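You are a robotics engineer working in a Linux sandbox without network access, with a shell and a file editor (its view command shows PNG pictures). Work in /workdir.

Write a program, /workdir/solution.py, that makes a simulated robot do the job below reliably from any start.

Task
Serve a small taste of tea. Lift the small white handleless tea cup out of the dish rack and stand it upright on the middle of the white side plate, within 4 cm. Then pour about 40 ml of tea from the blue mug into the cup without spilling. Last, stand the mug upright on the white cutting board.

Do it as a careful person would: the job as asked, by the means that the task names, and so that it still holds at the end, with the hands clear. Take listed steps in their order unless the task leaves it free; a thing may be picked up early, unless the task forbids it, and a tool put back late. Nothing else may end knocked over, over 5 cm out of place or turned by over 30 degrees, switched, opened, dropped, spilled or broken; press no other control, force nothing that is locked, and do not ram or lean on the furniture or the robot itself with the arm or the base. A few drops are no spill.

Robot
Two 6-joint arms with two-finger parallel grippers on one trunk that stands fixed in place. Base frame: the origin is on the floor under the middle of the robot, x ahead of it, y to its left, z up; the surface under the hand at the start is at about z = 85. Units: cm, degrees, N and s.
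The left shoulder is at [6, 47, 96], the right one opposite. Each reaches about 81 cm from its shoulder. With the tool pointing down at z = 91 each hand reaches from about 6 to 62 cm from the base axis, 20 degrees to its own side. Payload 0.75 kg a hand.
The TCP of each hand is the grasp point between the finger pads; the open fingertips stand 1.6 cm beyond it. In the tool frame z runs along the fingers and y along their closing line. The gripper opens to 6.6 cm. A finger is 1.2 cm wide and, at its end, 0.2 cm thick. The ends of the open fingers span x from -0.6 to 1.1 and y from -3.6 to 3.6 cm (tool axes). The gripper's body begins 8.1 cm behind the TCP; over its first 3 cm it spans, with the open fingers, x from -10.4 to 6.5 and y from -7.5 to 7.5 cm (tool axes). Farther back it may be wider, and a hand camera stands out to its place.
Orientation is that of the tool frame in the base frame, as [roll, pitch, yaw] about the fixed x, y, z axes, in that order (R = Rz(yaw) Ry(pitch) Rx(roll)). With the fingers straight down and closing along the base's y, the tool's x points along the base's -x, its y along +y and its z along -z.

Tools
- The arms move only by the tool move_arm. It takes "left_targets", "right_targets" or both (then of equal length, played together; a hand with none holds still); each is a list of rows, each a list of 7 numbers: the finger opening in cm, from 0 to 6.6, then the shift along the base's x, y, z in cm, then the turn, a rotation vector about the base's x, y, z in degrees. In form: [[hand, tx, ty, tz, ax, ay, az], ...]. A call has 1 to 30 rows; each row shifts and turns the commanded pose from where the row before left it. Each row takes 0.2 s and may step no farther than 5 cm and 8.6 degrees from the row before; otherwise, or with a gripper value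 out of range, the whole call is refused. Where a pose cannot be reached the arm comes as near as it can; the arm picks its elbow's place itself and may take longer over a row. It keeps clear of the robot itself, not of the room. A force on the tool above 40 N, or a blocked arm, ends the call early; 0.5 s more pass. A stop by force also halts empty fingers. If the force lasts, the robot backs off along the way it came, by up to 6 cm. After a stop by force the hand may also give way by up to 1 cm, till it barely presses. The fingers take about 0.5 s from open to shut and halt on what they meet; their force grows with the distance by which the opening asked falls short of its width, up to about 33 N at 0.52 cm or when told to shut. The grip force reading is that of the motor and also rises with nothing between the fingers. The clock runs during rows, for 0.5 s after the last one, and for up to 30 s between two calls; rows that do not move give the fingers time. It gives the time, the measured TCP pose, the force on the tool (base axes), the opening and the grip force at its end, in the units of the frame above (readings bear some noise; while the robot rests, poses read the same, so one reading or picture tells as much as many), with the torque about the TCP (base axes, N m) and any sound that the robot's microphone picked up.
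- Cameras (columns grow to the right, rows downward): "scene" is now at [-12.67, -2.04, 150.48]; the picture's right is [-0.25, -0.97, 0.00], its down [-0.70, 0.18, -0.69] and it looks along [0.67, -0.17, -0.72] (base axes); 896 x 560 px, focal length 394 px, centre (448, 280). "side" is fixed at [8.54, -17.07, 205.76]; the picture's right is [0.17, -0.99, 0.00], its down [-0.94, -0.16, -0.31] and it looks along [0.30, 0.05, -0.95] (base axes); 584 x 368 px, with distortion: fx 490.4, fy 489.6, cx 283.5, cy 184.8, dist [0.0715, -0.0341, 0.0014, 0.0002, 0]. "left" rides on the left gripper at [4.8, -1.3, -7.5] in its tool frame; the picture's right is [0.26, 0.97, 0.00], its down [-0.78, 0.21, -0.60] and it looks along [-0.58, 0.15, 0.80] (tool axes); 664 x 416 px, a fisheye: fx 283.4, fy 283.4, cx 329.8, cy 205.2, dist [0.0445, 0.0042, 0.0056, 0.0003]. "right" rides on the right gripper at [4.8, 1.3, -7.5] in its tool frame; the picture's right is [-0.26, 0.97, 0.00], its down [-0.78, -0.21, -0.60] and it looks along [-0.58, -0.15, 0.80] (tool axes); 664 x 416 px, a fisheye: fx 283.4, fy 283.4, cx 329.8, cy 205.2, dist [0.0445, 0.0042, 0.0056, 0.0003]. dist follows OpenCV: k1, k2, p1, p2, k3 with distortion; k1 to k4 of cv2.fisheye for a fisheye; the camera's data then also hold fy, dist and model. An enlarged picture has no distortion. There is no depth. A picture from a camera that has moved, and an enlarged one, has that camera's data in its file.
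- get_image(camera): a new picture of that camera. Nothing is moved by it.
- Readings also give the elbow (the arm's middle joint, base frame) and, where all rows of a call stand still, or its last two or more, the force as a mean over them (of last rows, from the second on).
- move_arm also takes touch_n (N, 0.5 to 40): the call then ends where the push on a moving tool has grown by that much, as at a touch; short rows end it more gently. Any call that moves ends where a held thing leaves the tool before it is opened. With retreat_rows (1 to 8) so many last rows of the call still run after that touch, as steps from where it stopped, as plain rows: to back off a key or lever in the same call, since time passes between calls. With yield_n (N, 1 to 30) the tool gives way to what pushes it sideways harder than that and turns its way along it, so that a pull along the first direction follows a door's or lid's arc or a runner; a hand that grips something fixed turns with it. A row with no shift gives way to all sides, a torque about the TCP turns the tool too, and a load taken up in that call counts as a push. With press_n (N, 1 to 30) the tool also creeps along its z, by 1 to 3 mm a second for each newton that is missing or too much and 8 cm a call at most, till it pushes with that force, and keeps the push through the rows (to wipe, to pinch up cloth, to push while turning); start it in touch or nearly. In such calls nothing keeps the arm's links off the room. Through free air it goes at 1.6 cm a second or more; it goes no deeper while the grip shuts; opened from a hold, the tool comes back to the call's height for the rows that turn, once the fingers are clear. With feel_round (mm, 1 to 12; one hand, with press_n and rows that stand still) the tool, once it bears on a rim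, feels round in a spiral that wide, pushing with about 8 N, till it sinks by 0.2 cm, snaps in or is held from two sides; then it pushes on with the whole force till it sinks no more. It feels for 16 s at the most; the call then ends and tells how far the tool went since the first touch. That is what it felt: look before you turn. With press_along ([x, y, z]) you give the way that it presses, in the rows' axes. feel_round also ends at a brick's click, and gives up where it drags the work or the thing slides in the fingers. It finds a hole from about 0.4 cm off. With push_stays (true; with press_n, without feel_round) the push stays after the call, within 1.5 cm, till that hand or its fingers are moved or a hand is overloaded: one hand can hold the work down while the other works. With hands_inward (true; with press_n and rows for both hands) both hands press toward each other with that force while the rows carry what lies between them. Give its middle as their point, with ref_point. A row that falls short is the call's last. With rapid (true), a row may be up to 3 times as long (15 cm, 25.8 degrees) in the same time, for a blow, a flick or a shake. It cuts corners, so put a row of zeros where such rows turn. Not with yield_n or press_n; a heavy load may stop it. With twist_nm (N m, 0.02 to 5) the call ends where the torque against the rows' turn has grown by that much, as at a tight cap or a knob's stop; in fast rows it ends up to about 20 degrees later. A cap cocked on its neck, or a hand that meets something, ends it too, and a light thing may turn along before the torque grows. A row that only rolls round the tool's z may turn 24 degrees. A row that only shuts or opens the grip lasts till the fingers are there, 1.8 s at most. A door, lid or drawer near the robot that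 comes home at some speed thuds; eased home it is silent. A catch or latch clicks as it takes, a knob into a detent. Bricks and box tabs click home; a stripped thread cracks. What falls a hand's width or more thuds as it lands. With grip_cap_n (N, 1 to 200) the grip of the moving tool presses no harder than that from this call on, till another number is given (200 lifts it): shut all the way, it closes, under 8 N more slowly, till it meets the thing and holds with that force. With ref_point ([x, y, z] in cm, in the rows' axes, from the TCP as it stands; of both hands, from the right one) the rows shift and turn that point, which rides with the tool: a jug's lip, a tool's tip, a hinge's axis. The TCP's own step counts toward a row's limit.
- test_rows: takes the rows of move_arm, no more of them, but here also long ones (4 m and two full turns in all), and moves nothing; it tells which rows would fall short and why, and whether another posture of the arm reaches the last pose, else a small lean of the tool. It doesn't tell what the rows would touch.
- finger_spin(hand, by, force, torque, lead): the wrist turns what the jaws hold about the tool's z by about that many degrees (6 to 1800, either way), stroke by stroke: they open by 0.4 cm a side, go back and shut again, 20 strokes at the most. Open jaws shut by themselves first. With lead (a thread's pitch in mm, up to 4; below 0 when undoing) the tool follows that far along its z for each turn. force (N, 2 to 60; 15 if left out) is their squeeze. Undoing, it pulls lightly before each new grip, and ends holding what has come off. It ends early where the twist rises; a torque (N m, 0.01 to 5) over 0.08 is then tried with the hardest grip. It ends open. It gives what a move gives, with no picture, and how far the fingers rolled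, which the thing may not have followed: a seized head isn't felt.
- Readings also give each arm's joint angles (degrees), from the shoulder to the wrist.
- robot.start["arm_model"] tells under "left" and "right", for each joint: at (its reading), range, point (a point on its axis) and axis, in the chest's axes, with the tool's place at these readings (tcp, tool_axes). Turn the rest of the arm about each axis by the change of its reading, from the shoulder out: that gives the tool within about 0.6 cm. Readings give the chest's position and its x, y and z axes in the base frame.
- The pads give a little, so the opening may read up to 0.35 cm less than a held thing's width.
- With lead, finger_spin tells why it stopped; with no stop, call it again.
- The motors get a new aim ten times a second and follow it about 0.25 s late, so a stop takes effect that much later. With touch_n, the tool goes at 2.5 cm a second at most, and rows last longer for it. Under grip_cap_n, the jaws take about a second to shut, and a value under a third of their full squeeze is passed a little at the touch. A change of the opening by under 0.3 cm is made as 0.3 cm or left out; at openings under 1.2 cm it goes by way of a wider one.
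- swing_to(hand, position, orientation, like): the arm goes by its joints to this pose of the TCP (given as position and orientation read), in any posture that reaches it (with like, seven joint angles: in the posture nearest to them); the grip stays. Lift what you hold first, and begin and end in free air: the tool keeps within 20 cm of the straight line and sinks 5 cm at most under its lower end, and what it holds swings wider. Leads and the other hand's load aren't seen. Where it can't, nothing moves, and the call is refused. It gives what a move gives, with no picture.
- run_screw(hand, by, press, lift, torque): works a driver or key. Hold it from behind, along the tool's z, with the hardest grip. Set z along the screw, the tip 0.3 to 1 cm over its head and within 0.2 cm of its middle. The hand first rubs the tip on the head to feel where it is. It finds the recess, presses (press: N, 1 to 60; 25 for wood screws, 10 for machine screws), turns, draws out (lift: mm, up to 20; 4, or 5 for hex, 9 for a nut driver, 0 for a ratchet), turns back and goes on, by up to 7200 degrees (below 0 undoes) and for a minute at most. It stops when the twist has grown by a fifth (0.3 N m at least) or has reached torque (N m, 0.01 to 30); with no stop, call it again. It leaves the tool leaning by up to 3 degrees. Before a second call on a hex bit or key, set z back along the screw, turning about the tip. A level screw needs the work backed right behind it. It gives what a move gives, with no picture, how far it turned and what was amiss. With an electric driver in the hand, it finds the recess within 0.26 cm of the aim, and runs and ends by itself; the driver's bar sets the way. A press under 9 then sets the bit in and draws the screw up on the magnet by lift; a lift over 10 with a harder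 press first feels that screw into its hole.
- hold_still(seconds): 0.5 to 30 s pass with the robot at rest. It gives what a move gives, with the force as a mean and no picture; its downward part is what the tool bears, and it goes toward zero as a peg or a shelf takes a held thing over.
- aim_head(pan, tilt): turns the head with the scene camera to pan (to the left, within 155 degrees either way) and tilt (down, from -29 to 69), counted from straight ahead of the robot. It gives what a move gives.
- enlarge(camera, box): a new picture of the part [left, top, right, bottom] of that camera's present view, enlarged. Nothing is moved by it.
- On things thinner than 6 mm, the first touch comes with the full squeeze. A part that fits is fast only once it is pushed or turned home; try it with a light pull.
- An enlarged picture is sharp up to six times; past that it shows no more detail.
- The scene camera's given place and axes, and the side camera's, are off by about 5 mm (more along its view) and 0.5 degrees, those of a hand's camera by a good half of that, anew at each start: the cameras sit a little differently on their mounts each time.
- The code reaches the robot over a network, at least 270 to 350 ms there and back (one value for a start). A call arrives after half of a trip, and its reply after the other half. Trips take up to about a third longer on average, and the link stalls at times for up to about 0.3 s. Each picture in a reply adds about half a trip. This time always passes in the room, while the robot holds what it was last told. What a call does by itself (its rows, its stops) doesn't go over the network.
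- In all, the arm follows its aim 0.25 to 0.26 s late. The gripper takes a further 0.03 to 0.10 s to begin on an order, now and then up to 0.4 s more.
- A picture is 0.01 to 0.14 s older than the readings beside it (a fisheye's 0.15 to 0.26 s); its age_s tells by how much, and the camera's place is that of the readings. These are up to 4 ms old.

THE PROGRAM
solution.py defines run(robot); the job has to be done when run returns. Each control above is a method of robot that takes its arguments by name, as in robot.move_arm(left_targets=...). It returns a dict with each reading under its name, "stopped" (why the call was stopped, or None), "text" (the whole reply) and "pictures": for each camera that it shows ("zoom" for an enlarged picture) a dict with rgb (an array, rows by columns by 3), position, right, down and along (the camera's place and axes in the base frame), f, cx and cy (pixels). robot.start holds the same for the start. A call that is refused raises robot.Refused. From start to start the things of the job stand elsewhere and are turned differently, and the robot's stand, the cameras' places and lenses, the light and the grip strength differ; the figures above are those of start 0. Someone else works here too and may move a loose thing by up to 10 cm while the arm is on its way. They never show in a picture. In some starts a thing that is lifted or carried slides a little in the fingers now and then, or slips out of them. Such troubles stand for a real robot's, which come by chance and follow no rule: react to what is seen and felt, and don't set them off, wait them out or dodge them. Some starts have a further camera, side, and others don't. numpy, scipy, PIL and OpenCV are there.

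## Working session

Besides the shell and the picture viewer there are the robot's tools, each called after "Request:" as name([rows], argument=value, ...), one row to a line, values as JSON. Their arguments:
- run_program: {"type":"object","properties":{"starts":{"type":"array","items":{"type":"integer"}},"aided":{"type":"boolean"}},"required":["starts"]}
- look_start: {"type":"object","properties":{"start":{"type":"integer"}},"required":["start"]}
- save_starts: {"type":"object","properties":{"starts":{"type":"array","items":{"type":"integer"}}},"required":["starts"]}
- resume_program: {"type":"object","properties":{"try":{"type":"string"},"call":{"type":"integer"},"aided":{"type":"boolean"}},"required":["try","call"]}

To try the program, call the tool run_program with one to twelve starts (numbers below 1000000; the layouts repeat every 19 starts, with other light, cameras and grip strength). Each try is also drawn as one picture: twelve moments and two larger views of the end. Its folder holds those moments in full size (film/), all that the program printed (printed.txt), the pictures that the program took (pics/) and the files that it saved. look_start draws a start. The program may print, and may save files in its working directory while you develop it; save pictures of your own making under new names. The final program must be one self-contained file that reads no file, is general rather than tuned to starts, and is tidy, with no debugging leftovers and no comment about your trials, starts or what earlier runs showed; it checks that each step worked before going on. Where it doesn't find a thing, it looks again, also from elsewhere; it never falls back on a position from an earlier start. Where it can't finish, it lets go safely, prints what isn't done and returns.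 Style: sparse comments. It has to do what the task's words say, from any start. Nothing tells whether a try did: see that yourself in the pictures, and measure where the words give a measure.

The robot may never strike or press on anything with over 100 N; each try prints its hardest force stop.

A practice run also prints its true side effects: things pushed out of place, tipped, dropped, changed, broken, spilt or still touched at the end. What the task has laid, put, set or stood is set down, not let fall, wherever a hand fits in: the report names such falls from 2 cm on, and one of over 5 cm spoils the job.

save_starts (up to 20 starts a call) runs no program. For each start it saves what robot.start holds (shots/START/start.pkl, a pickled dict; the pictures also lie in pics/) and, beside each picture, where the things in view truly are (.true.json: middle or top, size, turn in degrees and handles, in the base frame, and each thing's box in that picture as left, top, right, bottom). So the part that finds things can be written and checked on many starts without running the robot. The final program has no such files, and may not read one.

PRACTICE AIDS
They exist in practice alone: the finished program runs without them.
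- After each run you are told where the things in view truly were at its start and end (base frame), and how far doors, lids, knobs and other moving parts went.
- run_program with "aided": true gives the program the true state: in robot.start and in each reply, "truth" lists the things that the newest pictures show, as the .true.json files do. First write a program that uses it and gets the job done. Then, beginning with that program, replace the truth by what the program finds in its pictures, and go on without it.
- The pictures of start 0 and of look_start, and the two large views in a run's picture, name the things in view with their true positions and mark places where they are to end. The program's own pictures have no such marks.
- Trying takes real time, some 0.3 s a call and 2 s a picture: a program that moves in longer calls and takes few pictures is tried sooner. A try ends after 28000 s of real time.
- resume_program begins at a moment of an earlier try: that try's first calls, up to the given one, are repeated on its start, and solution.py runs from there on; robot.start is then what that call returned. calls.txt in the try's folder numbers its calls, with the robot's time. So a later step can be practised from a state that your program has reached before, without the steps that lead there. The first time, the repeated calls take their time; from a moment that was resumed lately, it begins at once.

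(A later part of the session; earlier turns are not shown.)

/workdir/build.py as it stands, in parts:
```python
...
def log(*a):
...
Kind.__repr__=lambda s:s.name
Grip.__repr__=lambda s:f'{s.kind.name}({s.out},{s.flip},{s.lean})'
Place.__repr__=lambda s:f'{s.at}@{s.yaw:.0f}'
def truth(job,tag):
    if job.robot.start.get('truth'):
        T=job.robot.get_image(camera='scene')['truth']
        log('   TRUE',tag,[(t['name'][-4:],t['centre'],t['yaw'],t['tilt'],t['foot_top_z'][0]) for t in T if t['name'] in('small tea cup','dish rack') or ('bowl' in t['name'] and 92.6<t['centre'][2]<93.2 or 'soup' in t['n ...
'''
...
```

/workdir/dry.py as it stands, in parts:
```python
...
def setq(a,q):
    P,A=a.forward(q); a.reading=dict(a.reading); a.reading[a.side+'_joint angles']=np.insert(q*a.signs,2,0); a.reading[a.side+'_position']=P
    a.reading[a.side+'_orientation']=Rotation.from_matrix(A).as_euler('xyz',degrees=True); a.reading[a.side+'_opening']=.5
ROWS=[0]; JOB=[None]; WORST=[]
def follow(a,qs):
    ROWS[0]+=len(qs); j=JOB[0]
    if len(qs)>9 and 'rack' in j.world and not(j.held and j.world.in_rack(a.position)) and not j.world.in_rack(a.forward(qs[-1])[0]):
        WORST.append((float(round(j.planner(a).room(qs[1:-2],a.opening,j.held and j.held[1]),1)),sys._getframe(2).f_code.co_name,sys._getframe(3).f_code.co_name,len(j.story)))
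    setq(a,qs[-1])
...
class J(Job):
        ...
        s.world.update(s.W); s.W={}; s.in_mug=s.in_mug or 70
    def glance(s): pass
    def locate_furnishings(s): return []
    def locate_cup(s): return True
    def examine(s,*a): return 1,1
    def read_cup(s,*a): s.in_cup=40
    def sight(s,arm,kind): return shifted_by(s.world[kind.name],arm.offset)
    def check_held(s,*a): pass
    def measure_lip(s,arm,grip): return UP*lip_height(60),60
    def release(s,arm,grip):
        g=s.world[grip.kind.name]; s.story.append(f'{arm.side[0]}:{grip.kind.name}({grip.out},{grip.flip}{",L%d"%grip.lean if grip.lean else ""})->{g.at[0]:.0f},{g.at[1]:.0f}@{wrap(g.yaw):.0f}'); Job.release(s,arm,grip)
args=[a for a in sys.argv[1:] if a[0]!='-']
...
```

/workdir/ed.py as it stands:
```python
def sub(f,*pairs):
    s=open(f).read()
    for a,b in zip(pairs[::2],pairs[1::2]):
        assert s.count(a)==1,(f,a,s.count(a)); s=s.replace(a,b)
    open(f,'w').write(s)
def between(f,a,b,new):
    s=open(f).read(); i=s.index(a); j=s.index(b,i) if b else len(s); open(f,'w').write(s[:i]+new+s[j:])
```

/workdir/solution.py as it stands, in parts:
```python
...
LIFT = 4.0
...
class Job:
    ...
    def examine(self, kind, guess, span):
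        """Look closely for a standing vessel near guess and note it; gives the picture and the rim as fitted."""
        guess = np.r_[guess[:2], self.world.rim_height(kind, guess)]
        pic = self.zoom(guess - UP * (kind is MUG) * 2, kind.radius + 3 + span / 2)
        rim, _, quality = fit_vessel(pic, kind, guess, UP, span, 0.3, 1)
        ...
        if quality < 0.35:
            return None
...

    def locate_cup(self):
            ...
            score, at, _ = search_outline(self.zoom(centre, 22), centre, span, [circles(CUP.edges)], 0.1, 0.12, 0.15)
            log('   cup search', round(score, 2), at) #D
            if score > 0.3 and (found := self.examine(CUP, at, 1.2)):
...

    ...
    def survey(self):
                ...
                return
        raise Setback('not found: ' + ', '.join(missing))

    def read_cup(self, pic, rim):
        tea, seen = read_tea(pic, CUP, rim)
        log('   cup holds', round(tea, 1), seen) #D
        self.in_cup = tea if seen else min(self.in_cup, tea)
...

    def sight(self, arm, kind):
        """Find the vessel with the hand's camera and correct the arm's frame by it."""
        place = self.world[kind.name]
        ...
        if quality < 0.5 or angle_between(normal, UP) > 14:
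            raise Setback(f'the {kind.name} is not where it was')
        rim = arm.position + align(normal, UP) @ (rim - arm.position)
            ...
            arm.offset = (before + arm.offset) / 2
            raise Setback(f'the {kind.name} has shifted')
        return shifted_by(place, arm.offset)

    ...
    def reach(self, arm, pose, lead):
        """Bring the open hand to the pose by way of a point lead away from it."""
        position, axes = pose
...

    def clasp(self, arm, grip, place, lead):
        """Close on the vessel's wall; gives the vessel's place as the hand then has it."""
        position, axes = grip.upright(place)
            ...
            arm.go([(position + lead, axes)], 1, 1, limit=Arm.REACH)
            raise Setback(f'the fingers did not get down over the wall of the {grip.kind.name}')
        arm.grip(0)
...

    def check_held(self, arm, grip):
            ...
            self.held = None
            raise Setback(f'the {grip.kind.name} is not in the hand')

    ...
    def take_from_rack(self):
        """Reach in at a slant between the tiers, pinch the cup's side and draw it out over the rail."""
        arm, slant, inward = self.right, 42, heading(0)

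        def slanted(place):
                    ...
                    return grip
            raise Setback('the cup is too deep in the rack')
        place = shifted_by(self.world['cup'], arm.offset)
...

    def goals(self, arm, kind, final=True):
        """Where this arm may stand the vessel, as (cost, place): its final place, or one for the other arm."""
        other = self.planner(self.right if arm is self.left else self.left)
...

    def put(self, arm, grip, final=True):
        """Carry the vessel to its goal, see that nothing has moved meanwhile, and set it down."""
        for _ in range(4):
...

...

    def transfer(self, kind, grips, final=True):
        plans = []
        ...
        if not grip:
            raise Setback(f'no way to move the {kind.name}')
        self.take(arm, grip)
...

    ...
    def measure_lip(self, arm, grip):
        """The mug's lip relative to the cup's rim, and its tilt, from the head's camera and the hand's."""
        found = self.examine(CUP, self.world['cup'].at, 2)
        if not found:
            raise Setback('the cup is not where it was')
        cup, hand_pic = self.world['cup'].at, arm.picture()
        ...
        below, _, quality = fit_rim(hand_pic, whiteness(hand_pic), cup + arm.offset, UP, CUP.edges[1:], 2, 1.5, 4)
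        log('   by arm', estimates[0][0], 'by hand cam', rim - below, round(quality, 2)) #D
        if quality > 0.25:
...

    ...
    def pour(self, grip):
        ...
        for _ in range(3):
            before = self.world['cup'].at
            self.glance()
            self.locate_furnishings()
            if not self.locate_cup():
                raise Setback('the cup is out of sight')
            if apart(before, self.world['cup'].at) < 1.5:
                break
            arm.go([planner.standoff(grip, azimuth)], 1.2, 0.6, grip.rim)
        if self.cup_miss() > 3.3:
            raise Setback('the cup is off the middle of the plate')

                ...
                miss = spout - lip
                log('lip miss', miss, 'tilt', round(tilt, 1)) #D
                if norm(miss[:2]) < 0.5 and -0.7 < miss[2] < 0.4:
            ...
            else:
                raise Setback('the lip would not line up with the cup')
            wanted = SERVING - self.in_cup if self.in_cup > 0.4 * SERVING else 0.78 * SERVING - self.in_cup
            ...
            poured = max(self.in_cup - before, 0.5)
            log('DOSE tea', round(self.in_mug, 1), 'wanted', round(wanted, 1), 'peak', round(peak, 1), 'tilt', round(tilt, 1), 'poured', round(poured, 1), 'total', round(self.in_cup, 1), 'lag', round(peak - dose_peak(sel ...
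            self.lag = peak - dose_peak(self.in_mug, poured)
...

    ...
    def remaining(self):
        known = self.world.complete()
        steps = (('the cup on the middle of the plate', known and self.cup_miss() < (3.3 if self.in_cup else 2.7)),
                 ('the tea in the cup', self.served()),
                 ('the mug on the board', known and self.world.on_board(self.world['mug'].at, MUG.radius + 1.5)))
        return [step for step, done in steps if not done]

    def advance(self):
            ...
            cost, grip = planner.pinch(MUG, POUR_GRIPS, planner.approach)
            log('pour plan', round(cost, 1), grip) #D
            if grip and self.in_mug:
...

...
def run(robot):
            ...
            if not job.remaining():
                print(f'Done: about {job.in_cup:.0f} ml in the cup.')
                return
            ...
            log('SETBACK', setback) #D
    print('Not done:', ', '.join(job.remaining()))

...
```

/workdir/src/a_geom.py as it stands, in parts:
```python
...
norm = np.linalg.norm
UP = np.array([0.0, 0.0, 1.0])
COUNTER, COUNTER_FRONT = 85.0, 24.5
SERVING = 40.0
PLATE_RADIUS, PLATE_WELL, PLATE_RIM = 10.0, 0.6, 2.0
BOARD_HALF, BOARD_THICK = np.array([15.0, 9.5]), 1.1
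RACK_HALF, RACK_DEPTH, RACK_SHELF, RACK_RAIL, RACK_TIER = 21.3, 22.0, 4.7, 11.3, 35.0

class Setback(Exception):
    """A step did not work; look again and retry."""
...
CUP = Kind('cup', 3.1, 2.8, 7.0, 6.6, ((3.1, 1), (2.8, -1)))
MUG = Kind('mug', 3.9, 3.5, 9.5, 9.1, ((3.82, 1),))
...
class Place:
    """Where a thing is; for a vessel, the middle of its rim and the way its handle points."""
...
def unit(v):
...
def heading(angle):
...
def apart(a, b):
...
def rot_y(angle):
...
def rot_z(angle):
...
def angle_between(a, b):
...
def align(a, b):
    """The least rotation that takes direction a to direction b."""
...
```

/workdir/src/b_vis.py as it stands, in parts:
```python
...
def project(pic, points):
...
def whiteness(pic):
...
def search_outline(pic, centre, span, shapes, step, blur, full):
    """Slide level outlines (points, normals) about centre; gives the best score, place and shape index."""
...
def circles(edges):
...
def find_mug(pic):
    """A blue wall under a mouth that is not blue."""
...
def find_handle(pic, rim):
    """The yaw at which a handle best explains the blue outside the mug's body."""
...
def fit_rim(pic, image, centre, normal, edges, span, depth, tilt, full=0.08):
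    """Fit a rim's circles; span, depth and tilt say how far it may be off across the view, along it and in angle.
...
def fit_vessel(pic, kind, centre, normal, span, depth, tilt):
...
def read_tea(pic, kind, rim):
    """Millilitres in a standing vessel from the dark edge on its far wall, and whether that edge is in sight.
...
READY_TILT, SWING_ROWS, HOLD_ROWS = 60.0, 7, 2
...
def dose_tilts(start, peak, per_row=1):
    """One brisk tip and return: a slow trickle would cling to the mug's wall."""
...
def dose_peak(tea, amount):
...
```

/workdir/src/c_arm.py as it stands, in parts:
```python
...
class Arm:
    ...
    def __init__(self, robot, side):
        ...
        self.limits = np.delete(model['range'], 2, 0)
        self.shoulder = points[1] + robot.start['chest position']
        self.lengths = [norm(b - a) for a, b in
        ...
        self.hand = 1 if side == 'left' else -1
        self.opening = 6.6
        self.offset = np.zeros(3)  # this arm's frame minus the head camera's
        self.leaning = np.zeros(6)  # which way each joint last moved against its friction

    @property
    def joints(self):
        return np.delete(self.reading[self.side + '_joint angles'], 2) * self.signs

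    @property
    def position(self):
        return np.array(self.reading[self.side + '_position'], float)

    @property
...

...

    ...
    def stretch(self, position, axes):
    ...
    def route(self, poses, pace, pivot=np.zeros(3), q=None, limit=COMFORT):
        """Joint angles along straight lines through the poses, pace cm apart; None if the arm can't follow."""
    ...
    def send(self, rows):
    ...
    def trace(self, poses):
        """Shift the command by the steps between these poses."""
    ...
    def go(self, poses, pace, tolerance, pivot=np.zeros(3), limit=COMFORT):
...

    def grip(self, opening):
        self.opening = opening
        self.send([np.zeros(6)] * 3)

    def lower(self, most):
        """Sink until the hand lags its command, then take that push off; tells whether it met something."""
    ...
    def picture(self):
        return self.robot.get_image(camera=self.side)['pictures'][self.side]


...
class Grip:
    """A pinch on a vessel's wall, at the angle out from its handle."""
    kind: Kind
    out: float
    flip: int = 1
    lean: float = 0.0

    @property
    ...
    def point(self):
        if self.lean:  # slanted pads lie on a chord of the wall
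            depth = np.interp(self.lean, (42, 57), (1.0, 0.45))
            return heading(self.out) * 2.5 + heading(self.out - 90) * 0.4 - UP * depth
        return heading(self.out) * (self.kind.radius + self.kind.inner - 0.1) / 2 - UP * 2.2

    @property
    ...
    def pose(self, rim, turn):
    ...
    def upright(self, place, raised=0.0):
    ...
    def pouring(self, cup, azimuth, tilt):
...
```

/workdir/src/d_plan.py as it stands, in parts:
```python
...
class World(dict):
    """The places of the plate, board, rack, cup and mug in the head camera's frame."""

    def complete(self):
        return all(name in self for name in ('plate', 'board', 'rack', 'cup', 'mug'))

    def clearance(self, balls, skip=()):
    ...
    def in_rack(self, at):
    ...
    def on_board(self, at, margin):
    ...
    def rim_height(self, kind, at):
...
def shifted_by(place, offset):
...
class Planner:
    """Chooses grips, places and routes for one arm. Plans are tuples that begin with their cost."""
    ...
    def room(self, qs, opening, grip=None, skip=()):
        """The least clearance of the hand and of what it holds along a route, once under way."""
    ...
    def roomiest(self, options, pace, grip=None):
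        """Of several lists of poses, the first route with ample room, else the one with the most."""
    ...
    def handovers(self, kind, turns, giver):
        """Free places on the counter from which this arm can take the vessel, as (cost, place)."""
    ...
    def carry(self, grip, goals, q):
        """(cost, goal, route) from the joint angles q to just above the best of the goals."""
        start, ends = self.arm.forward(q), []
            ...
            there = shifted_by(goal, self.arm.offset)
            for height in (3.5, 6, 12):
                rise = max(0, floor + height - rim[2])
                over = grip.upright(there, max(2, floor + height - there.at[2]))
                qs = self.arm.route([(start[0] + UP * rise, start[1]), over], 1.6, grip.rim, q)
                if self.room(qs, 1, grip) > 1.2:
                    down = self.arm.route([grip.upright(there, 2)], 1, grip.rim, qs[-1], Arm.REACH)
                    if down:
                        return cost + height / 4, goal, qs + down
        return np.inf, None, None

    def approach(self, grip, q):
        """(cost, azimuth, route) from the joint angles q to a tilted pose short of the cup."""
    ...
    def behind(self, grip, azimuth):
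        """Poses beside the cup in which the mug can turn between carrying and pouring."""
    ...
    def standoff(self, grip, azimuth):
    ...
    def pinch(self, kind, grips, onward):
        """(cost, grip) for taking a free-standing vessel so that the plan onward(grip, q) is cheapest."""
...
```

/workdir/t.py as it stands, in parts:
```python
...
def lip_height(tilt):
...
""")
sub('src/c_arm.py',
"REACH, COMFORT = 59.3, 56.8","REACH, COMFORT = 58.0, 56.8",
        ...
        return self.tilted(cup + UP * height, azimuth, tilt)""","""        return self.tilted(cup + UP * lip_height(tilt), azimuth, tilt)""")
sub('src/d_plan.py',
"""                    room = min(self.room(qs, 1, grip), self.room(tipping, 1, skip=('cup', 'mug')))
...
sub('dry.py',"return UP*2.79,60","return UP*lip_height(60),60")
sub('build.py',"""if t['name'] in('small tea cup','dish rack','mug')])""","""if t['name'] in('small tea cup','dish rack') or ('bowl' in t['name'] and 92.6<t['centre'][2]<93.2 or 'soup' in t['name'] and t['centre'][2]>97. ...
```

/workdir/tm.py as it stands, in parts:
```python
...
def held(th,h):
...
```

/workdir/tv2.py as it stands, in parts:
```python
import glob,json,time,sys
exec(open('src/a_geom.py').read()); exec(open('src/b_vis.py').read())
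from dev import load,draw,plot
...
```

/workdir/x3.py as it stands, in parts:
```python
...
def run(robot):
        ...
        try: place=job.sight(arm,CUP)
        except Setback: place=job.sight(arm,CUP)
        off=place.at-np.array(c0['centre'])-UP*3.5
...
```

```bash
cd /workdir; cp -r src src_v4; python3 - <<'EOF'
from ed import *
sub('src/c_arm.py',
"""        self.opening = 6.6
        self.offset""","""        self.opening, self.holds = 6.6, None
        self.offset""",
"""    def grip(self, opening):
        self.opening = opening
        self.send([np.zeros(6)] * 3)
""","""    def set_fingers(self, opening):
        self.opening = opening
        self.send([np.zeros(6)] * 3)
        self.leaning[:] = 0
""",
'''    """A pinch on a vessel's wall, at the angle out from its handle."""
    kind: Kind
    out: float
    flip: int = 1
    lean: float = 0.0
''','''    """A pinch on a vessel's wall, at the angle out from its handle and at depth below its rim."""
    kind: Kind
    out: float
    flip: int = 1
    lean: float = 0.0
    depth: float = 2.2
''',
"""            depth = np.interp(self.lean, (42, 57), (1.0, 0.45))
            return heading(self.out) * 2.5 + heading(self.out - 90) * 0.4 - UP * depth
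        return heading(self.out) * (self.kind.radius + self.kind.inner - 0.1) / 2 - UP * 2.2
""","""            return heading(self.out) * 2.15 + heading(self.out - 90) * 0.4 - UP * self.depth
        return heading(self.out) * (self.kind.radius + self.kind.inner - 0.1) / 2 - UP * self.depth
""",
"""    @property
    def opening(self):
        return 2.2 if self.lean else 3.0 if self.kind is MUG else 2.6
""","""    @property
    def lip(self):
        return self.rim - heading(self.out) @ self.axes * (self.kind.radius - 0.1)

    @property
    def opening(self):
        return 2.9 if self.lean or self.kind is MUG else 2.6
""")
sub('src/a_geom.py',
"SERVING = 40.0\n","SERVING = 40.0\nLIFT = 4.2\nTHINGS = 'plate', 'board', 'rack', 'mug', 'cup'\n")
sub('src/d_plan.py',
"""    def complete(self):
        return all(name in self for name in ('plate', 'board', 'rack', 'cup', 'mug'))
""","""    def knows(self, names=THINGS):
        return all(name in self for name in names)
""",
"""            for height in (3.5, 6, 12):
                rise = max(0, floor + height - rim[2])
                over = grip.upright(there, max(2, floor + height - there.at[2]))
                qs = self.arm.route([(start[0] + UP * rise, start[1]), over], 1.6, grip.rim, q)
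                if self.room(qs, 1, grip) > 1.2:
                    down = self.arm.route([grip.upright(there, 2)], 1, grip.rim, qs[-1], Arm.REACH)
                    if down:
                        return cost + height / 4, goal, qs + down
""","""            for height in (LIFT, 6, 12):
                rise = max(0, floor + height - rim[2])
                over = grip.upright(there, floor + height - there.at[2])
                qs = self.arm.route([(start[0] + UP * rise, start[1]), over], 1.6, grip.rim, q)
                down = qs and self.arm.route([grip.upright(there, 2)], 1, grip.rim, qs[-1], Arm.REACH)
                if down and self.room(qs, 1, grip) > 1.2:
                    return cost + height / 4, goal, qs
""",
'"""(cost, goal, route) from the joint angles q to just above the best of the goals."""',
'"""(cost, goal, route) from the joint angles q to above the best of the goals."""')
EOF
cat > src/e_job.py <<'EOF'

# ---------------------------------------------------------------- the job

CUP_GRIPS = [Grip(CUP, out, flip) for out in range(0, 360, 30) for flip in (-1, 1)]
MUG_GRIPS = [Grip(MUG, s * out, flip) for s in (-1, 1) for out in range(60, 180, 22) for flip in (-1, 1)]
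POUR_GRIPS = [Grip(MUG, s * out, -1) for s in (-1, 1) for out in (60, 75, 90, 105, 120)]
HEAD_VIEWS = (-6, 45), (-25, 50), (15, 50)
FINDERS = {'plate': find_plate, 'board': find_board, 'rack': find_rack}
DOWNWARD = rot_y(180)
ROUNDS = 18


class Job:
    def __init__(self, robot):
        self.robot = robot
        self.left, self.right = self.arms = Arm(robot, 'left'), Arm(robot, 'right')
        self.world = World()
        self.camera, self.view = None, None
        self.in_mug, self.in_cup = None, 0.0
        self.lag = 0.0  # degrees of tilt that a dose needs beyond the model's

    def planner(self, arm):
        return Planner(self.world, arm)

    # ---- looking

    def zoom(self, centre, radius):
        half = self.view['f'] * radius / norm(centre - self.view['position'])
        uv, size = project(self.view, centre), self.view['rgb'].shape[1::-1]
        box = np.r_[np.clip(uv - half, 0, np.subtract(size, 16)), np.clip(uv + half, 16, size)]
        return self.robot.enlarge(camera=self.camera, box=[int(v) for v in box])['pictures']['zoom']

    def examine(self, kind, guess, span):
        """Look closely for a standing vessel near guess and note it; gives the picture and the rim as fitted."""
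        guess = np.r_[guess[:2], self.world.rim_height(kind, guess)]
        pic = self.zoom(guess - UP * (kind is MUG) * 2, kind.radius + 3 + span / 2)
        rim, _, quality = fit_vessel(pic, kind, guess, UP, span, 0.3, 1)
        eye = pic['position']
        at = eye + (rim - eye) * (guess[2] - eye[2]) / (rim[2] - eye[2])
        log('   examine', kind.name, guess, rim, round(quality, 2)) #D
        if quality < (0.2 if apart(at, guess) < 0.4 else 0.35):
            return None
        self.world[kind.name] = Place(at)
        return pic, rim

    def search_cup(self):
        """Look where the cup was last, then in the rack, then over the whole counter."""
        if 'cup' in self.world and (found := self.examine(CUP, self.world['cup'].at, 2.5)):
            return found
        areas = [(self.world['rack'].at + [8, 0, RACK_SHELF], (6, 17))]
        areas += [(np.array([38, y, COUNTER + 0.3]), (14, 17)) for y in (15, -15, -45)]
        for centre, span in areas:
            centre = centre + UP * CUP.height
            score, at, _ = search_outline(self.zoom(centre, 22), centre, span, [circles(CUP.edges)], 0.1, 0.12, 0.15)
            log('   cup search', round(score, 2), at) #D
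            if score > 0.3 and (found := self.examine(CUP, at, 1.2)):
                return found
        return None

    def locate_cup(self):
        found = self.search_cup()
        if found and self.in_cup:
            tea, seen = read_tea(found[0], CUP, found[1])
            log('   cup holds', round(tea, 1), seen) #D
            self.in_cup = tea if seen else min(self.in_cup, tea)
        return bool(found)

    def locate_mug(self):
        score, place = find_mug(self.view)
        found = score > 0.4 and self.examine(MUG, place.at, 1.5)
        if found:
            self.world['mug'].yaw = find_handle(*found)
            tea, seen = read_tea(found[0], MUG, found[1])
            self.in_mug = tea if seen else self.in_mug
            log('   mug', self.world['mug'], 'tea', round(tea, 1), seen) #D
        return bool(found)

    def locate(self, name):
        if name not in FINDERS:
            return self.world.knows(FINDERS) and (self.locate_mug() if name == 'mug' else self.locate_cup())
        score, place = FINDERS[name](self.view)
        log('  ', name, round(score, 2), place) #D
        if score > 0.5:
            self.world[name] = place
        return score > 0.5

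    def seek(self, names, camera='scene'):
        """Update these things from a new picture; gives those that don't show."""
        self.camera, self.view = camera, self.robot.get_image(camera=camera)['pictures'][camera]
        if camera == 'scene':
            self.world['eye'] = Place(np.array(self.view['position'], float))
        return [name for name in names if not self.locate(name)]

    def survey(self):
        """Find everything with the head's camera; seek what it misses from other angles, then from the hands."""
        for arm in self.arms:
            self.park(arm)
        missing = THINGS
        for pan, tilt in HEAD_VIEWS:
            if missing:
                self.robot.aim_head(pan=pan, tilt=tilt)
                missing = self.seek(missing)
        for arm in self.arms:
            if missing:
                arm.go([(arm.shoulder + [18, -30 * arm.hand, 22], DOWNWARD)], 3.5, 4)
                missing = self.seek(missing, arm.side)
                self.park(arm)
        if missing:
            raise Setback('not found: ' + ', '.join(missing))

    def moved(self, names):
        before = dict(self.world)
        self.seek(names)
        return any(apart(before[name].at, self.world[name].at) > 1.5 for name in names)

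    def sight(self, arm, kind, tolerance):
        """Find the vessel with the hand's camera and correct the arm's frame by it."""
        place = self.world[kind.name]
        rim, normal, quality = fit_vessel(arm.picture(), kind, place.at + arm.offset, UP, tolerance + 0.4, 2, 5)
        log('   sight', kind.name, rim - place.at, normal * 57.3, round(quality, 2)) #D
        if quality < 0.5 or angle_between(normal, UP) > 14:
            raise Setback(f'the {kind.name} is not where it was')
        rim = arm.position + align(normal, UP) @ (rim - arm.position)
        before, arm.offset = arm.offset, rim - place.at
        log('   offset', arm.offset) #D
        if apart(before, arm.offset) > tolerance:
            arm.offset = (before + arm.offset) / 2
            raise Setback(f'the {kind.name} has shifted')
        return shifted_by(place, arm.offset)

    def check_held(self, arm):
        """See that the vessel is still in the fingers and note any slide; gives the picture, rim and axis."""
        grip, pic = arm.holds, None
        rim, normal = arm.position + arm.axes @ grip.rim, arm.axes @ grip.axes[2]
        holding = 0.15 < arm.gap < 1.8
        if not grip.lean:
            pic = arm.picture()
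            fits = [fit_vessel(pic, grip.kind, rim - normal * slide, normal, 1.2, 1, 6) for slide in (0, 1.5)]
            seen, seen_normal, quality = max(fits, key=lambda fit: fit[2])
            log('   held', (seen - rim) @ arm.axes, seen_normal @ arm.axes * 57.3, [round(f[2], 2) for f in fits], arm.gap, 'depth', round(grip.depth, 2)) #D
            if quality > 0.3:
                arm.holds = replace(grip, depth=grip.depth + (seen - rim) @ normal)
                rim, normal, holding = seen, seen_normal, arm.gap > 0.05 and arm.holds.depth > -1.5
        if not holding:
            arm.holds = None
            raise Setback(f'the {grip.kind.name} is not in the hand')
        return pic, rim, normal

    # ---- moving

    def park(self, arm):
        home = arm.shoulder + [19, 1.5 * arm.hand, 16]
        if norm(arm.position - home) < 5:
            return
        if not self.world.knows():
            arm.go([(home, DOWNWARD)], 3.5, 4)
            return
        if arm.position[0] > self.world['rack'].at[0]:
            clear = np.r_[arm.position[:2], COUNTER + RACK_RAIL + 6]
            arm.go([(clear, arm.axes), (clear - [10, 0, 0], arm.axes)], 1, 2, limit=Arm.REACH)
        here, back = arm.position, unit((home - arm.position) * [1, 1, 0])
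        ways = [[(here + UP * max(0, COUNTER + z - here[2]) + back * d, arm.axes), (home, DOWNWARD)]
                for z, d in ((18, 3), (22, 6), (18, 0), (14, 6))]
        arm.run(self.planner(arm).roomiest(ways, 3.5), 4)

    def reach(self, arm, pose, lead):
        """Bring the open hand to the pose by way of a point lead away from it."""
        position, axes = pose
        back = unit((arm.shoulder - position) * [1, 1, 0])
        ways = [[(position + lead + back * d + UP * h, axes), pose] for d, h in ((0, 0), (6, 2), (14, 4))]
        arm.opening = 6.6
        arm.run(self.planner(arm).roomiest(ways, 3), 0.8)

    def clasp(self, arm, grip, place, lead):
        """Close on the vessel's wall; gives the vessel's place as the hand then has it."""
        position, axes = grip.upright(place)
        arm.opening = grip.opening
        arm.go([(position + lead, axes)], 1.2, 0.25, limit=Arm.REACH - 0.8)
        miss = arm.run(arm.route([(position, axes)], 0.7, limit=Arm.REACH), 0.3, corrections=1)
        if miss[2] < -1.5:
            arm.go([(position + lead, axes)], 1, 1, limit=Arm.REACH)
            raise Setback(f'the fingers did not get down over the wall of the {grip.kind.name}')
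        arm.holds = grip
        arm.set_fingers(0)
        log('   gap', arm.gap, arm.position - position) #D
        return shifted_by(place, arm.position - position)

    def take(self, arm, grip):
        place = shifted_by(self.world[grip.kind.name], arm.offset)
        self.reach(arm, grip.upright(place, 6), UP * 4)
        place = self.clasp(arm, grip, self.sight(arm, grip.kind, 2.6), UP * 4.4)
        arm.go([grip.upright(place, LIFT)], 0.6, 0.5, grip.rim)
        self.check_held(arm)

    def take_from_rack(self, arm):
        """Reach in at a slant between the tiers, pinch the cup's side and draw it out over the rail."""
        slant, inward = 42, heading(0)

        def slanted(place):
            for lean in range(42, 59):
                grip = Grip(CUP, slant + 90, 1, lean, np.interp(lean, (42, 58), (1.3, 0.7)))
                if arm.stretch(*grip.upright(place)) < Arm.REACH:
                    return grip
            raise Setback('the cup is too deep in the rack')
        place = shifted_by(self.world['cup'], arm.offset)
        look = place.at + UP * 4.5 - heading(slant) * 4, slanted(place).axes
        self.reach(arm, look, UP * 2 - inward * 10)
        place = self.sight(arm, CUP, 3.6)
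        grip = slanted(place)
        place = self.clasp(arm, grip, place, UP * 3.8 - heading(slant) * 1.2)
        # The cup's foot swings forward in this grip, so back off from its neighbours while lifting.
        place, lift = shifted_by(place, -heading(slant) * 0.9), RACK_RAIL - RACK_SHELF + 1
        arm.go([grip.upright(place, 2), grip.upright(place, lift)], 0.8, 0.2, grip.foot, Arm.REACH - 0.6)
        truth(self, 'lifted') #D
        self.check_held(arm)
        out = self.world['cup'].at[0] - self.world['rack'].at[0] + CUP.radius + 2
        arm.go([grip.upright(shifted_by(place, -inward * out), lift + 0.3)], 1, 1, grip.foot, Arm.REACH - 0.6)
        truth(self, 'drawn') #D
        self.check_held(arm)
        # The narrower the fingers have closed, the farther the cup has swung toward their line.
        arm.holds = replace(grip, lean=grip.lean - max(0, 29 - 37 * arm.gap))

    def goals(self, arm, kind, final):
        """Where this arm may stand the vessel, as (cost, place): its final place, or one for the other arm."""
        if not final:
            return self.planner(self.left).handovers(MUG, (-105, -90, -75, 75, 90, 105), arm)
        other = self.planner(self.right if arm is self.left else self.left)
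        support = self.world['plate' if kind is CUP else 'board'].at
        at = np.r_[support[:2], self.world.rim_height(kind, support)]
        if kind is CUP:  # the pouring hand needs room in front of the rack
            at[0] -= np.clip(at[0] + 12.5 - self.world['rack'].at[0], 0, 1.3)
        short, yaws = unit((arm.shoulder - at) * [1, 1, 0]), range(0, 360, 10 if kind is CUP else 30)
        options = [(2 * d, Place(at + short * d, yaw)) for d in (0, 1) for yaw in yaws]
        if kind is CUP:
            return options + [(cost, replace(place, yaw=yaw)) for cost, place in other.handovers(CUP, (0,), arm)[:60]
                              for yaw in range(0, 360, 15)]
        return options + other.handovers(MUG, (-150, -110, -70, 70, 110, 150, 180), arm)

    def put(self, arm, final=True):
        """Carry the vessel to its goal, see that nothing has moved meanwhile, and set it down."""
        kind = arm.holds.kind
        for _ in range(4):
            cost, goal, qs = self.planner(arm).carry(arm.holds, self.goals(arm, kind, final), arm.joints)
            log('carry', arm.holds, round(cost, 1), goal) #D
            arm.run(qs, 1)
            if not self.moved(('plate', 'board')):
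                break
        self.check_held(arm)
        arm.go([arm.holds.upright(shifted_by(goal, arm.offset), 2)], 0.8, 0.4, arm.holds.rim, Arm.REACH)
        truth(self, 'over') #D
        if not arm.lower(4.5):
            raise Setback(f'the {kind.name} met nothing to stand on')
        self.world[kind.name] = goal
        self.release(arm)

    def release(self, arm):
        grip, arm.holds = arm.holds, None
        arm.set_fingers(grip.opening)
        back = unit(arm.axes[:, 2] * [1, 1, 0]) * -1.5 if grip.lean else 0
        arm.go([(arm.position + UP * 6 + back, arm.axes)], 1, 1.5)

    def transfer(self, kind, grips, final=True):
        plans = []
        for arm in self.arms:
            planner, goals = self.planner(arm), self.goals(arm, kind, final)
            plans.append((*planner.pinch(kind, grips, lambda grip, q: planner.carry(grip, goals, q)), arm))
        _, grip, arm = min(plans, key=lambda plan: plan[0])
        log('transfer', [(round(float(p[0]), 1), p[1]) for p in plans]) #D
        if not grip:
            raise Setback(f'no way to move the {kind.name}')
        self.take(arm, grip)
        self.put(arm, final)

    # ---- pouring

    def measure_lip(self, arm):
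        """The mug's lip relative to the cup's rim, and its tilt, from the head's camera and the hand's."""
        if not self.examine(CUP, self.world['cup'].at, 2):
            raise Setback('the cup is not where it was')
        cup = self.world['cup'].at
        hand_pic, rim, normal = self.check_held(arm)
        # Estimates of the mug's rim minus the cup's, each with its weights
        estimates = [(rim - arm.offset - cup, np.eye(3))]
        below, _, quality = fit_rim(hand_pic, whiteness(hand_pic), cup + arm.offset, UP, CUP.edges[1:], 2, 1.5, 4)
        log('   by arm', estimates[0][0], 'by hand cam', rim - below, round(quality, 2)) #D
        if quality > 0.25:
            estimates.append((rim - below - UP * 0.8, np.diag([4.0, 4.0, 1.0])))

        def fused():
            return np.linalg.solve(sum(w for _, w in estimates), sum(w @ d for d, w in estimates))
        pic = self.zoom(cup + UP * 4, 9)
        fits = [fit_vessel(pic, MUG, cup + fused(), rot_z(turn) @ normal, 2, 0.7, 5) for turn in (0, -4, 4)]
        seen, seen_normal, quality = max(fits, key=lambda fit: fit[2])
        log('   by head', seen - cup, 'tilt', round(angle_between(seen_normal, UP), 1), 'hand', round(angle_between(normal, UP), 1), [round(f[2], 2) for f in fits]) #D
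        if quality > 0.35:
            view = unit(seen - pic['position'])
            estimates.append((seen - cup, 25 * np.eye(3) - 24 * np.outer(view, view)))
            normal = seen_normal
        downhill = unit(normal * normal[2] - UP)
        return fused() + downhill * (MUG.radius - 0.1), angle_between(normal, UP)

    def line_up(self, arm, cup, azimuth):
        """Bring the lip over the cup; gives the cup's place in the arm's frame and the mug's tilt as seen."""
        for _ in range(5):
            arm.go([arm.holds.pouring(cup, azimuth, READY_TILT)], 0.8, 0.3, arm.holds.rim)
            lip, tilt = self.measure_lip(arm)
            if arm.holds.depth < 0.9:
                raise Setback('the mug has slid in the fingers')
            cup = arm.position + arm.axes @ arm.holds.lip - lip
            miss = UP * lip_height(READY_TILT) - lip
            log('lip miss', miss, 'tilt', round(tilt, 1)) #D
            if norm(miss[:2]) < 0.5 and -0.7 < miss[2] < 0.4:
                return cup, tilt
        raise Setback('the lip would not line up with the cup')

    def dose(self, arm, cup, azimuth, tilt):
        """Pour once, at first well short of the serving, and learn from what arrives."""
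        before = self.in_cup
        wanted = (SERVING if before > 0.4 * SERVING else 0.7 * SERVING) - before
        peak = dose_peak(self.in_mug, wanted) + self.lag
        self.in_cup += wanted
        tilts = READY_TILT, *dose_tilts(READY_TILT, peak - tilt + READY_TILT)
        arm.trace([arm.holds.pouring(cup, azimuth, t) for t in tilts])
        arm.send([np.zeros(6)] * 12)
        if not self.locate_cup():
            raise Setback('the cup is out of sight')
        poured = max(self.in_cup - before, 0.5)
        log('DOSE tea', round(self.in_mug, 1), 'wanted', round(wanted, 1), 'peak', round(peak, 1), 'tilt', round(tilt, 1), 'poured', round(poured, 1), 'total', round(self.in_cup, 1), 'lag', round(peak - dose_peak(self.in_mug, poured), 1)) #D
        self.lag = peak - dose_peak(self.in_mug, poured)
        self.in_mug -= poured

    def pour(self, arm, grip):
        self.take(arm, grip)
        planner = self.planner(arm)
        _, azimuth, qs = planner.approach(arm.holds, arm.joints)
        arm.run(qs, 0.6)
        if self.moved(('plate', 'board', 'cup')):
            arm.go([planner.standoff(arm.holds, azimuth)], 1.2, 0.6, arm.holds.rim)
        try:
            if self.cup_miss() > 3.3:
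                raise Setback('the cup is off the middle of the plate')
            self.check_held(arm)
            cup = self.world['cup'].at + arm.offset + UP * 0.8
            for _ in range(5):
                cup, tilt = self.line_up(arm, cup, azimuth)
                self.dose(arm, cup, azimuth, tilt)
                if self.served():
                    break
        finally:
            if grip := arm.holds:
                ways = [[planner.standoff(grip, azimuth), behind] for behind in planner.behind(grip, azimuth)]
                arm.run(planner.roomiest(ways, 1.2, grip), 1)
        self.check_held(arm)
        self.put(arm, self.served())

    # ---- order of work

    def cup_miss(self):
        return apart(self.world['cup'].at, self.world['plate'].at)

    def served(self):
        return self.in_cup > SERVING - 4

    def remaining(self):
        known = self.world.knows()
        steps = (('the cup on the middle of the plate', known and self.cup_miss() < (3.3 if self.in_cup else 2.7)),
                 ('the tea in the cup', self.served()),
                 ('the mug on the board', known and self.world.on_board(self.world['mug'].at, MUG.radius + 1.5)))
        return [step for step, done in steps if not done]

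    def advance(self):
        step = self.remaining()[0]
        log('STEP', step) #D
        if 'plate' in step and self.world.in_rack(self.world['cup'].at):
            self.take_from_rack(self.right)
            self.put(self.right)
        elif 'plate' in step:
            self.transfer(CUP, CUP_GRIPS)
        elif 'tea' in step:
            planner = self.planner(self.left)
            cost, grip = planner.pinch(MUG, POUR_GRIPS, planner.approach)
            log('pour plan', round(cost, 1), grip) #D
            if grip and self.in_mug:
                self.pour(self.left, grip)
            else:
                self.transfer(MUG, MUG_GRIPS, final=False)
        else:
            self.transfer(MUG, MUG_GRIPS)

    def let_go(self, arm):
        """Stand what the arm holds in a safe place or, failing that, right where it is."""
        try:
            self.check_held(arm)
            self.put(arm, arm.holds.kind is CUP or self.served())
        except Setback as setback:
            print('Setback:', setback)
            log('SETBACK in let_go', setback) #D
        if grip := arm.holds:
            rim, turn = arm.position + arm.axes @ grip.rim, arm.axes @ grip.axes.T
            arm.go([grip.pose(rim, align(turn[:, 2], UP) @ turn)], 1, 1, grip.rim, Arm.REACH)
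            arm.lower(rim[2] - grip.kind.height - COUNTER + 3)
            self.release(arm)


def run(robot):
    job, sure = Job(robot), False
    for rounds_left in range(ROUNDS, -1, -1):
        try:
            for arm in job.arms:
                if arm.holds:
                    job.let_go(arm)
            job.survey()
            sure = not (rounds_left and job.remaining())
            if sure:
                break
            job.advance()
        except (Setback, robot.Refused) as setback:
            print('Setback:', setback)
            log('SETBACK', setback) #D
    if job.remaining():
        print('Not done:', ', '.join(job.remaining()))
    elif sure:
        print(f'Done: about {job.in_cup:.0f} ml in the cup.')
    else:
        print('Not done: the last check of the cup and the mug')
EOF
python3 - <<'EOF'
from ed import *
sub('dry.py',
"""not(j.held and j.world.in_rack(a.position))""","""not(a.holds and j.world.in_rack(a.position))""",
"j.held and j.held[1]","a.holds",
"""    def glance(s): pass
    def locate_furnishings(s): return []
    def locate_cup(s): return True
    def examine(s,*a): return 1,1
    def read_cup(s,*a): s.in_cup=40
    def sight(s,arm,kind): return shifted_by(s.world[kind.name],arm.offset)
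    def check_held(s,*a): pass
    def measure_lip(s,arm,grip): return UP*lip_height(60),60
    def release(s,arm,grip):
        g=""","""    def seek(s,*a): return []
    def locate_cup(s): s.in_cup=40; return True
    def sight(s,arm,kind,t): return shifted_by(s.world[kind.name],arm.offset)
    def check_held(s,*a): pass
    def measure_lip(s,arm): return UP*lip_height(60),60
    def release(s,arm):
        grip=arm.holds; g=""",
"Job.release(s,arm,grip)","Job.release(s,arm)",
"a.reading[a.side+'_opening']=.5","a.reading[a.side+'_opening']=GAP",
"ROWS=[0];","GAP=float(([a[2:] for a in sys.argv if a.startswith('-g')]+[.9])[0]); ROWS=[0];")
sub('build.py',"({s.out},{s.flip},{s.lean})'","({s.out},{s.flip},{s.lean:.0f},{s.depth:.1f})'")
EOF
python3 build.py; (python3 dry.py > /tmp/d1.txt 2>&1 &) ; python3 dry.py -g0.35 -j3 > /tmp/d2.txt 2>&1; sleep 5; cat /tmp/d1.txt /tmp/d2.txt
```

```text
0 r:cup(132,1,L42)->35,9@20 r:mug(-148,-1)->29,-6@-156 l:mug(-90,-1)->29,-6@170 r:mug(148,-1)->38,-40@120 rows 457 room (3.0, 'pour', 'advance', 2) 5s 
1 r:cup(132,1,L42)->38,15@30 r:mug(60,-1)->30,0@-168 l:mug(-60,-1)->30,0@173 r:mug(60,1)->37,-31@150 rows 452 room (1.2, 'put', 'advance', 0) 7s 
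2 r:cup(132,1,L42)->38,12@20 r:mug(148,-1)->29,-3@-170 l:mug(-75,-1)->29,-3@172 r:mug(60,1)->40,-46@120 rows 475 room (2.3, 'put', 'transfer', 1) 7s 
3 r:cup(132,1,L42)->36,11@20 r:mug(104,1)->29,-4@10 l:mug(105,-1)->29,-4@-9 r:mug(148,1)->42,-44@-60 rows 456 room (1.7, 'put', 'advance', 0) 6s 
4 r:cup(132,1,L42)->29,9@-15 l:cup(30,1)->36,24@10 l:mug(120,-1)->30,0@63 r:mug(126,1)->40,-37@30 rows 452 room (2.2, 'put', 'transfer', 1) 7s 
5 r:cup(132,1,L42)->29,5@0 l:cup(30,1)->35,21@20 l:mug(120,-1)->30,0@63 r:mug(-126,-1)->38,-40@0 rows 445 room (2.2, 'put', 'transfer', 1) 8s 
6 r:cup(132,1,L42)->36,15@30 r:mug(-60,1)->30,-1@-138 l:mug(-60,-1)->30,-1@172 r:mug(60,1)->41,-42@120 rows 455 room (1.4, 'put', 'advance', 0) 6s 
7 r:cup(132,1,L42)->30,0@15 l:cup(90,1)->38,18@40 r:mug(148,1)->30,0@27 l:mug(90,-1)->30,2@134 r:mug(104,1)->41,-34@90 rows 504 room (2.2, 'put', 'transfer', 1) 21s 
8 r:cup(132,1,L42)->30,0@15 l:cup(60,1)->35,23@40 r:mug(-60,1)->30,-1@-138 l:mug(-60,-1)->29,3@-45 r:mug(-82,1)->47,-40@-90 rows 503 room (2.2, 'put', 'transfer', 1) 16s 
9 r:cup(132,1,L42)->38,15@30 r:mug(-60,1)->30,-1@-138 l:mug(-60,-1)->30,0@173 r:mug(82,-1)->40,-41@120 rows 437 room (3.1, 'put', 'transfer', 3) 7s 
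10 r:cup(132,1,L42)->37,14@30 r:mug(148,1)->30,-2@11 l:mug(105,-1)->30,-3@31 r:mug(-60,-1)->42,-41@-30 rows 450 room (2.1, 'put', 'transfer', 3) 7s 
11 r:cup(132,1,L42)->29,12@0 l:cup(210,-1)->37,25@20 l:mug(-60,-1)->29,3@-45 r:mug(-60,-1)->35,-34@-90 rows 442 room (2.2, 'put', 'transfer', 1) 8s 
12 r:cup(132,1,L42)->39,11@20 r:mug(-60,-1)->29,-3@10 l:mug(105,-1)->29,-2@-7 r:mug(-60,-1)->36,-39@-60 rows 446 room (3.1, 'pour', 'advance', 2) 7s 
13 r:cup(132,1,L42)->29,3@15 l:cup(90,1)->39,19@40 r:mug(104,-1)->30,0@-168 l:mug(-60,-1)->29,3@-45 r:mug(-60,-1)->38,-34@-90 rows 489 room (2.2, 'put', 'transfer', 1) 15s 
14 r:cup(132,1,L42)->30,0@15 l:cup(60,1)->37,18@40 r:mug(104,-1)->30,0@-168 l:mug(-60,-1)->29,3@-45 r:mug(-60,-1)->41,-47@-120 rows 486 room (2.2, 'put', 'transfer', 1) 22s 
15 r:cup(132,1,L51)->30,0@-45 l:cup(150,1)->37,22@-20 r:mug(60,1)->30,0@-168 l:mug(-60,-1)->29,3@-45 r:mug(-82,1)->40,-36@-90 rows 525 room (2.2, 'put', 'transfer', 1) 19s 
16 r:cup(132,1,L42)->36,11@20 r:mug(-60,1)->29,-4@-170 l:mug(-75,-1)->29,-4@171 r:mug(-170,-1)->37,-34@120 rows 445 room (3.0, 'pour', 'advance', 2) 6s 
17 r:cup(132,1,L42)->30,0@15 l:cup(180,-1)->39,25@40 r:mug(148,1)->30,0@42 l:mug(90,-1)->30,0@93 r:mug(104,1)->40,-36@60 rows 502 room (2.2, 'put', 'transfer', 1) 22s 
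18 r:cup(132,1,L42)->38,14@30 r:mug(148,1)->30,-1@12 l:mug(105,-1)->30,-3@31 r:mug(-82,-1)->44,-39@-30 rows 446 room (2.1, 'put', 'transfer', 3) 8s 
0 r:cup(132,1,L25)->34,9@30 r:mug(-148,-1)->28,-6@-157 l:mug(-90,-1)->28,-6@172 r:mug(148,-1)->37,-40@120 rows 460 room (3.1, 'put', 'transfer', 3) 5s 
1 r:cup(132,1,L25)->27,2@15 l:cup(210,-1)->37,15@30 r:mug(60,-1)->29,0@-169 l:mug(-60,-1)->29,0@174 r:mug(60,1)->36,-31@150 rows 531 room (2.2, 'put', 'transfer', 1) 13s 
2 r:cup(132,1,L25)->30,-2@15 l:cup(120,-1)->38,11@30 r:mug(148,-1)->29,-3@-170 l:mug(-75,-1)->29,-3@172 r:mug(60,1)->41,-46@120 rows 551 room (2.2, 'put', 'transfer', 1) 15s 
3 r:cup(132,1,L25)->36,9@30 r:mug(82,1)->30,-5@9 l:mug(105,-1)->30,-5@-10 r:mug(148,1)->42,-45@-60 rows 458 room (1.6, 'put', 'advance', 0) 6s 
4 r:cup(132,1,L25)->28,10@30 l:cup(180,-1)->35,24@50 l:mug(-120,-1)->30,0@-47 r:mug(-126,1)->40,-36@-90 rows 410 room (2.2, 'put', 'transfer', 1) 7s 
5 r:cup(132,1,L25)->30,6@0 l:cup(30,1)->35,22@20 l:mug(120,-1)->31,1@63 r:mug(-126,-1)->39,-39@0 rows 448 room (2.2, 'put', 'transfer', 1) 8s 
6 r:cup(132,1,L25)->31,-1@15 l:cup(150,-1)->37,15@30 r:mug(-60,1)->32,-2@-137 l:mug(-75,-1)->32,-2@170 r:mug(60,1)->42,-43@120 rows 551 room (2.2, 'put', 'transfer', 1) 16s 
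7 r:cup(132,1,L25)->30,0@15 l:cup(90,1)->38,18@40 r:mug(148,1)->30,0@42 l:mug(75,-1)->30,0@93 r:mug(82,1)->41,-34@60 rows 501 room (2.2, 'put', 'transfer', 1) 20s 
8 r:cup(132,1,L25)->30,0@15 l:cup(60,1)->36,24@40 r:mug(-60,1)->32,0@-136 l:mug(-75,-1)->30,4@-46 r:mug(-60,-1)->48,-39@-90 rows 503 room (2.2, 'put', 'transfer', 1) 15s 
9 r:cup(132,1,L25)->29,0@15 l:cup(180,-1)->38,16@30 r:mug(-60,1)->30,-1@-139 l:mug(-75,-1)->28,2@-44 r:mug(-104,1)->39,-41@-90 rows 485 room (2.2, 'put', 'transfer', 1) 21s 
10 r:cup(132,1,L25)->30,-1@15 l:cup(150,-1)->37,13@30 r:mug(104,1)->31,-3@26 l:mug(90,-1)->31,-3@31 r:mug(-60,-1)->42,-42@-30 rows 519 room (2.2, 'put', 'transfer', 1) 17s 
11 r:cup(132,1,L25)->27,-4@15 l:cup(120,1)->36,25@40 l:mug(-60,-1)->28,3@-44 r:mug(-60,-1)->34,-34@-90 rows 461 room (2.2, 'go', 'put', 0) 9s 
12 r:cup(132,1,L25)->38,10@30 r:mug(-60,-1)->29,-3@10 l:mug(105,-1)->29,-3@-8 r:mug(-60,-1)->36,-39@-60 rows 445 room (3.1, 'put', 'transfer', 3) 7s 
13 r:cup(132,1,L25)->30,3@15 l:cup(90,1)->40,19@40 r:mug(104,-1)->31,0@-167 l:mug(-60,-1)->30,3@-46 r:mug(-60,-1)->40,-34@-90 rows 493 room (2.2, 'put', 'transfer', 1) 14s 
14 r:cup(132,1,L25)->29,0@15 l:cup(60,1)->37,18@40 r:mug(104,-1)->30,0@-168 l:mug(-60,-1)->29,3@-45 r:mug(-60,-1)->41,-47@-120 rows 486 room (2.2, 'put', 'transfer', 1) 22s 
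15 r:cup(132,1,L34)->29,0@15 l:cup(90,1)->36,23@40 r:mug(60,1)->30,0@-168 l:mug(-60,-1)->30,4@-45 r:mug(-82,1)->39,-36@-90 rows 525 room (2.2, 'put', 'transfer', 1) 19s 
16 r:cup(132,1,L25)->37,10@30 r:mug(-60,1)->31,-5@-170 l:mug(-75,-1)->31,-5@169 r:mug(-170,-1)->39,-35@120 rows 441 room (3.1, 'put', 'transfer', 3) 6s 
17 r:cup(132,1,L25)->29,0@15 l:cup(60,1)->39,26@50 r:mug(126,1)->30,0@42 l:mug(90,-1)->29,1@94 r:mug(82,1)->40,-36@60 rows 494 room (2.2, 'put', 'transfer', 1) 21s 
18 r:cup(132,1,L25)->29,0@15 l:cup(150,-1)->37,15@30 r:mug(148,1)->30,-1@11 l:mug(105,-1)->29,-1@-7 r:mug(-60,-1)->43,-39@-60 rows 539 room (2.2, 'put', 'transfer', 1) 15s 
```

```bash
cd /workdir; python3 - <<'EOF'
from ed import *
sub('src/e_job.py',
"""        if quality < (0.2 if apart(at, guess) < 0.4 else 0.35):
            return None
""","""        unmoved = kind.name in self.world and apart(at, self.world[kind.name].at) < 0.4
        if quality < (0.2 if unmoved else 0.35):
            return None
""",
"""    def moved(self, names):
        before = dict(self.world)
        self.seek(names)
        return any(apart(before[name].at, self.world[name].at) > 1.5 for name in names)

""","",
"""            if not self.moved(('plate', 'board')):
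                break
""","""            before = {name: self.world[name].at for name in ('plate', 'board')}
            self.seek(before)
            if all(apart(at, self.world[name].at) < 1.5 for name, at in before.items()):
                break
""",
"""        if self.moved(('plate', 'board', 'cup')):
            arm.go([planner.standoff(arm.holds, azimuth)], 1.2, 0.6, arm.holds.rim)
        try:
            if self.cup_miss() > 3.3:
                raise Setback('the cup is off the middle of the plate')
            self.check_held(arm)
            cup = self.world['cup'].at + arm.offset + UP * 0.8
            for _ in range(5):
""","""        before = self.world['cup'].at
        if 'cup' in self.seek(('plate', 'cup')) or apart(before, self.world['cup'].at) > 2 or self.cup_miss() > 3.5:
            raise Setback('the cup is not where it was')
        self.check_held(arm)
        cup = self.world['cup'].at + arm.offset + UP * 0.8
        try:
            for _ in range(5):
""")
sub('build.py',"""if t['name'] in('small tea cup','dish rack') or ('bowl' in t['name'] and 92.6<t['centre'][2]<93.2 or 'soup' in t['name'] and t['centre'][2]>97.2)]""","""if t['name'] in('small tea cup','mug')]""")
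EOF
python3 build.py; python3 dry.py 0 4
```

```text
0 r:cup(132,1,L42)->35,9@20 r:mug(-148,-1)->29,-6@-156 l:mug(-90,-1)->29,-6@170 r:mug(148,-1)->38,-40@120 rows 457 room (3.0, 'pour', 'advance', 2) 5s 
4 r:cup(132,1,L42)->29,9@-15 l:cup(30,1)->36,24@10 l:mug(120,-1)->30,0@63 r:mug(126,1)->40,-37@30 rows 452 room (2.2, 'put', 'transfer', 1) 7s 
```

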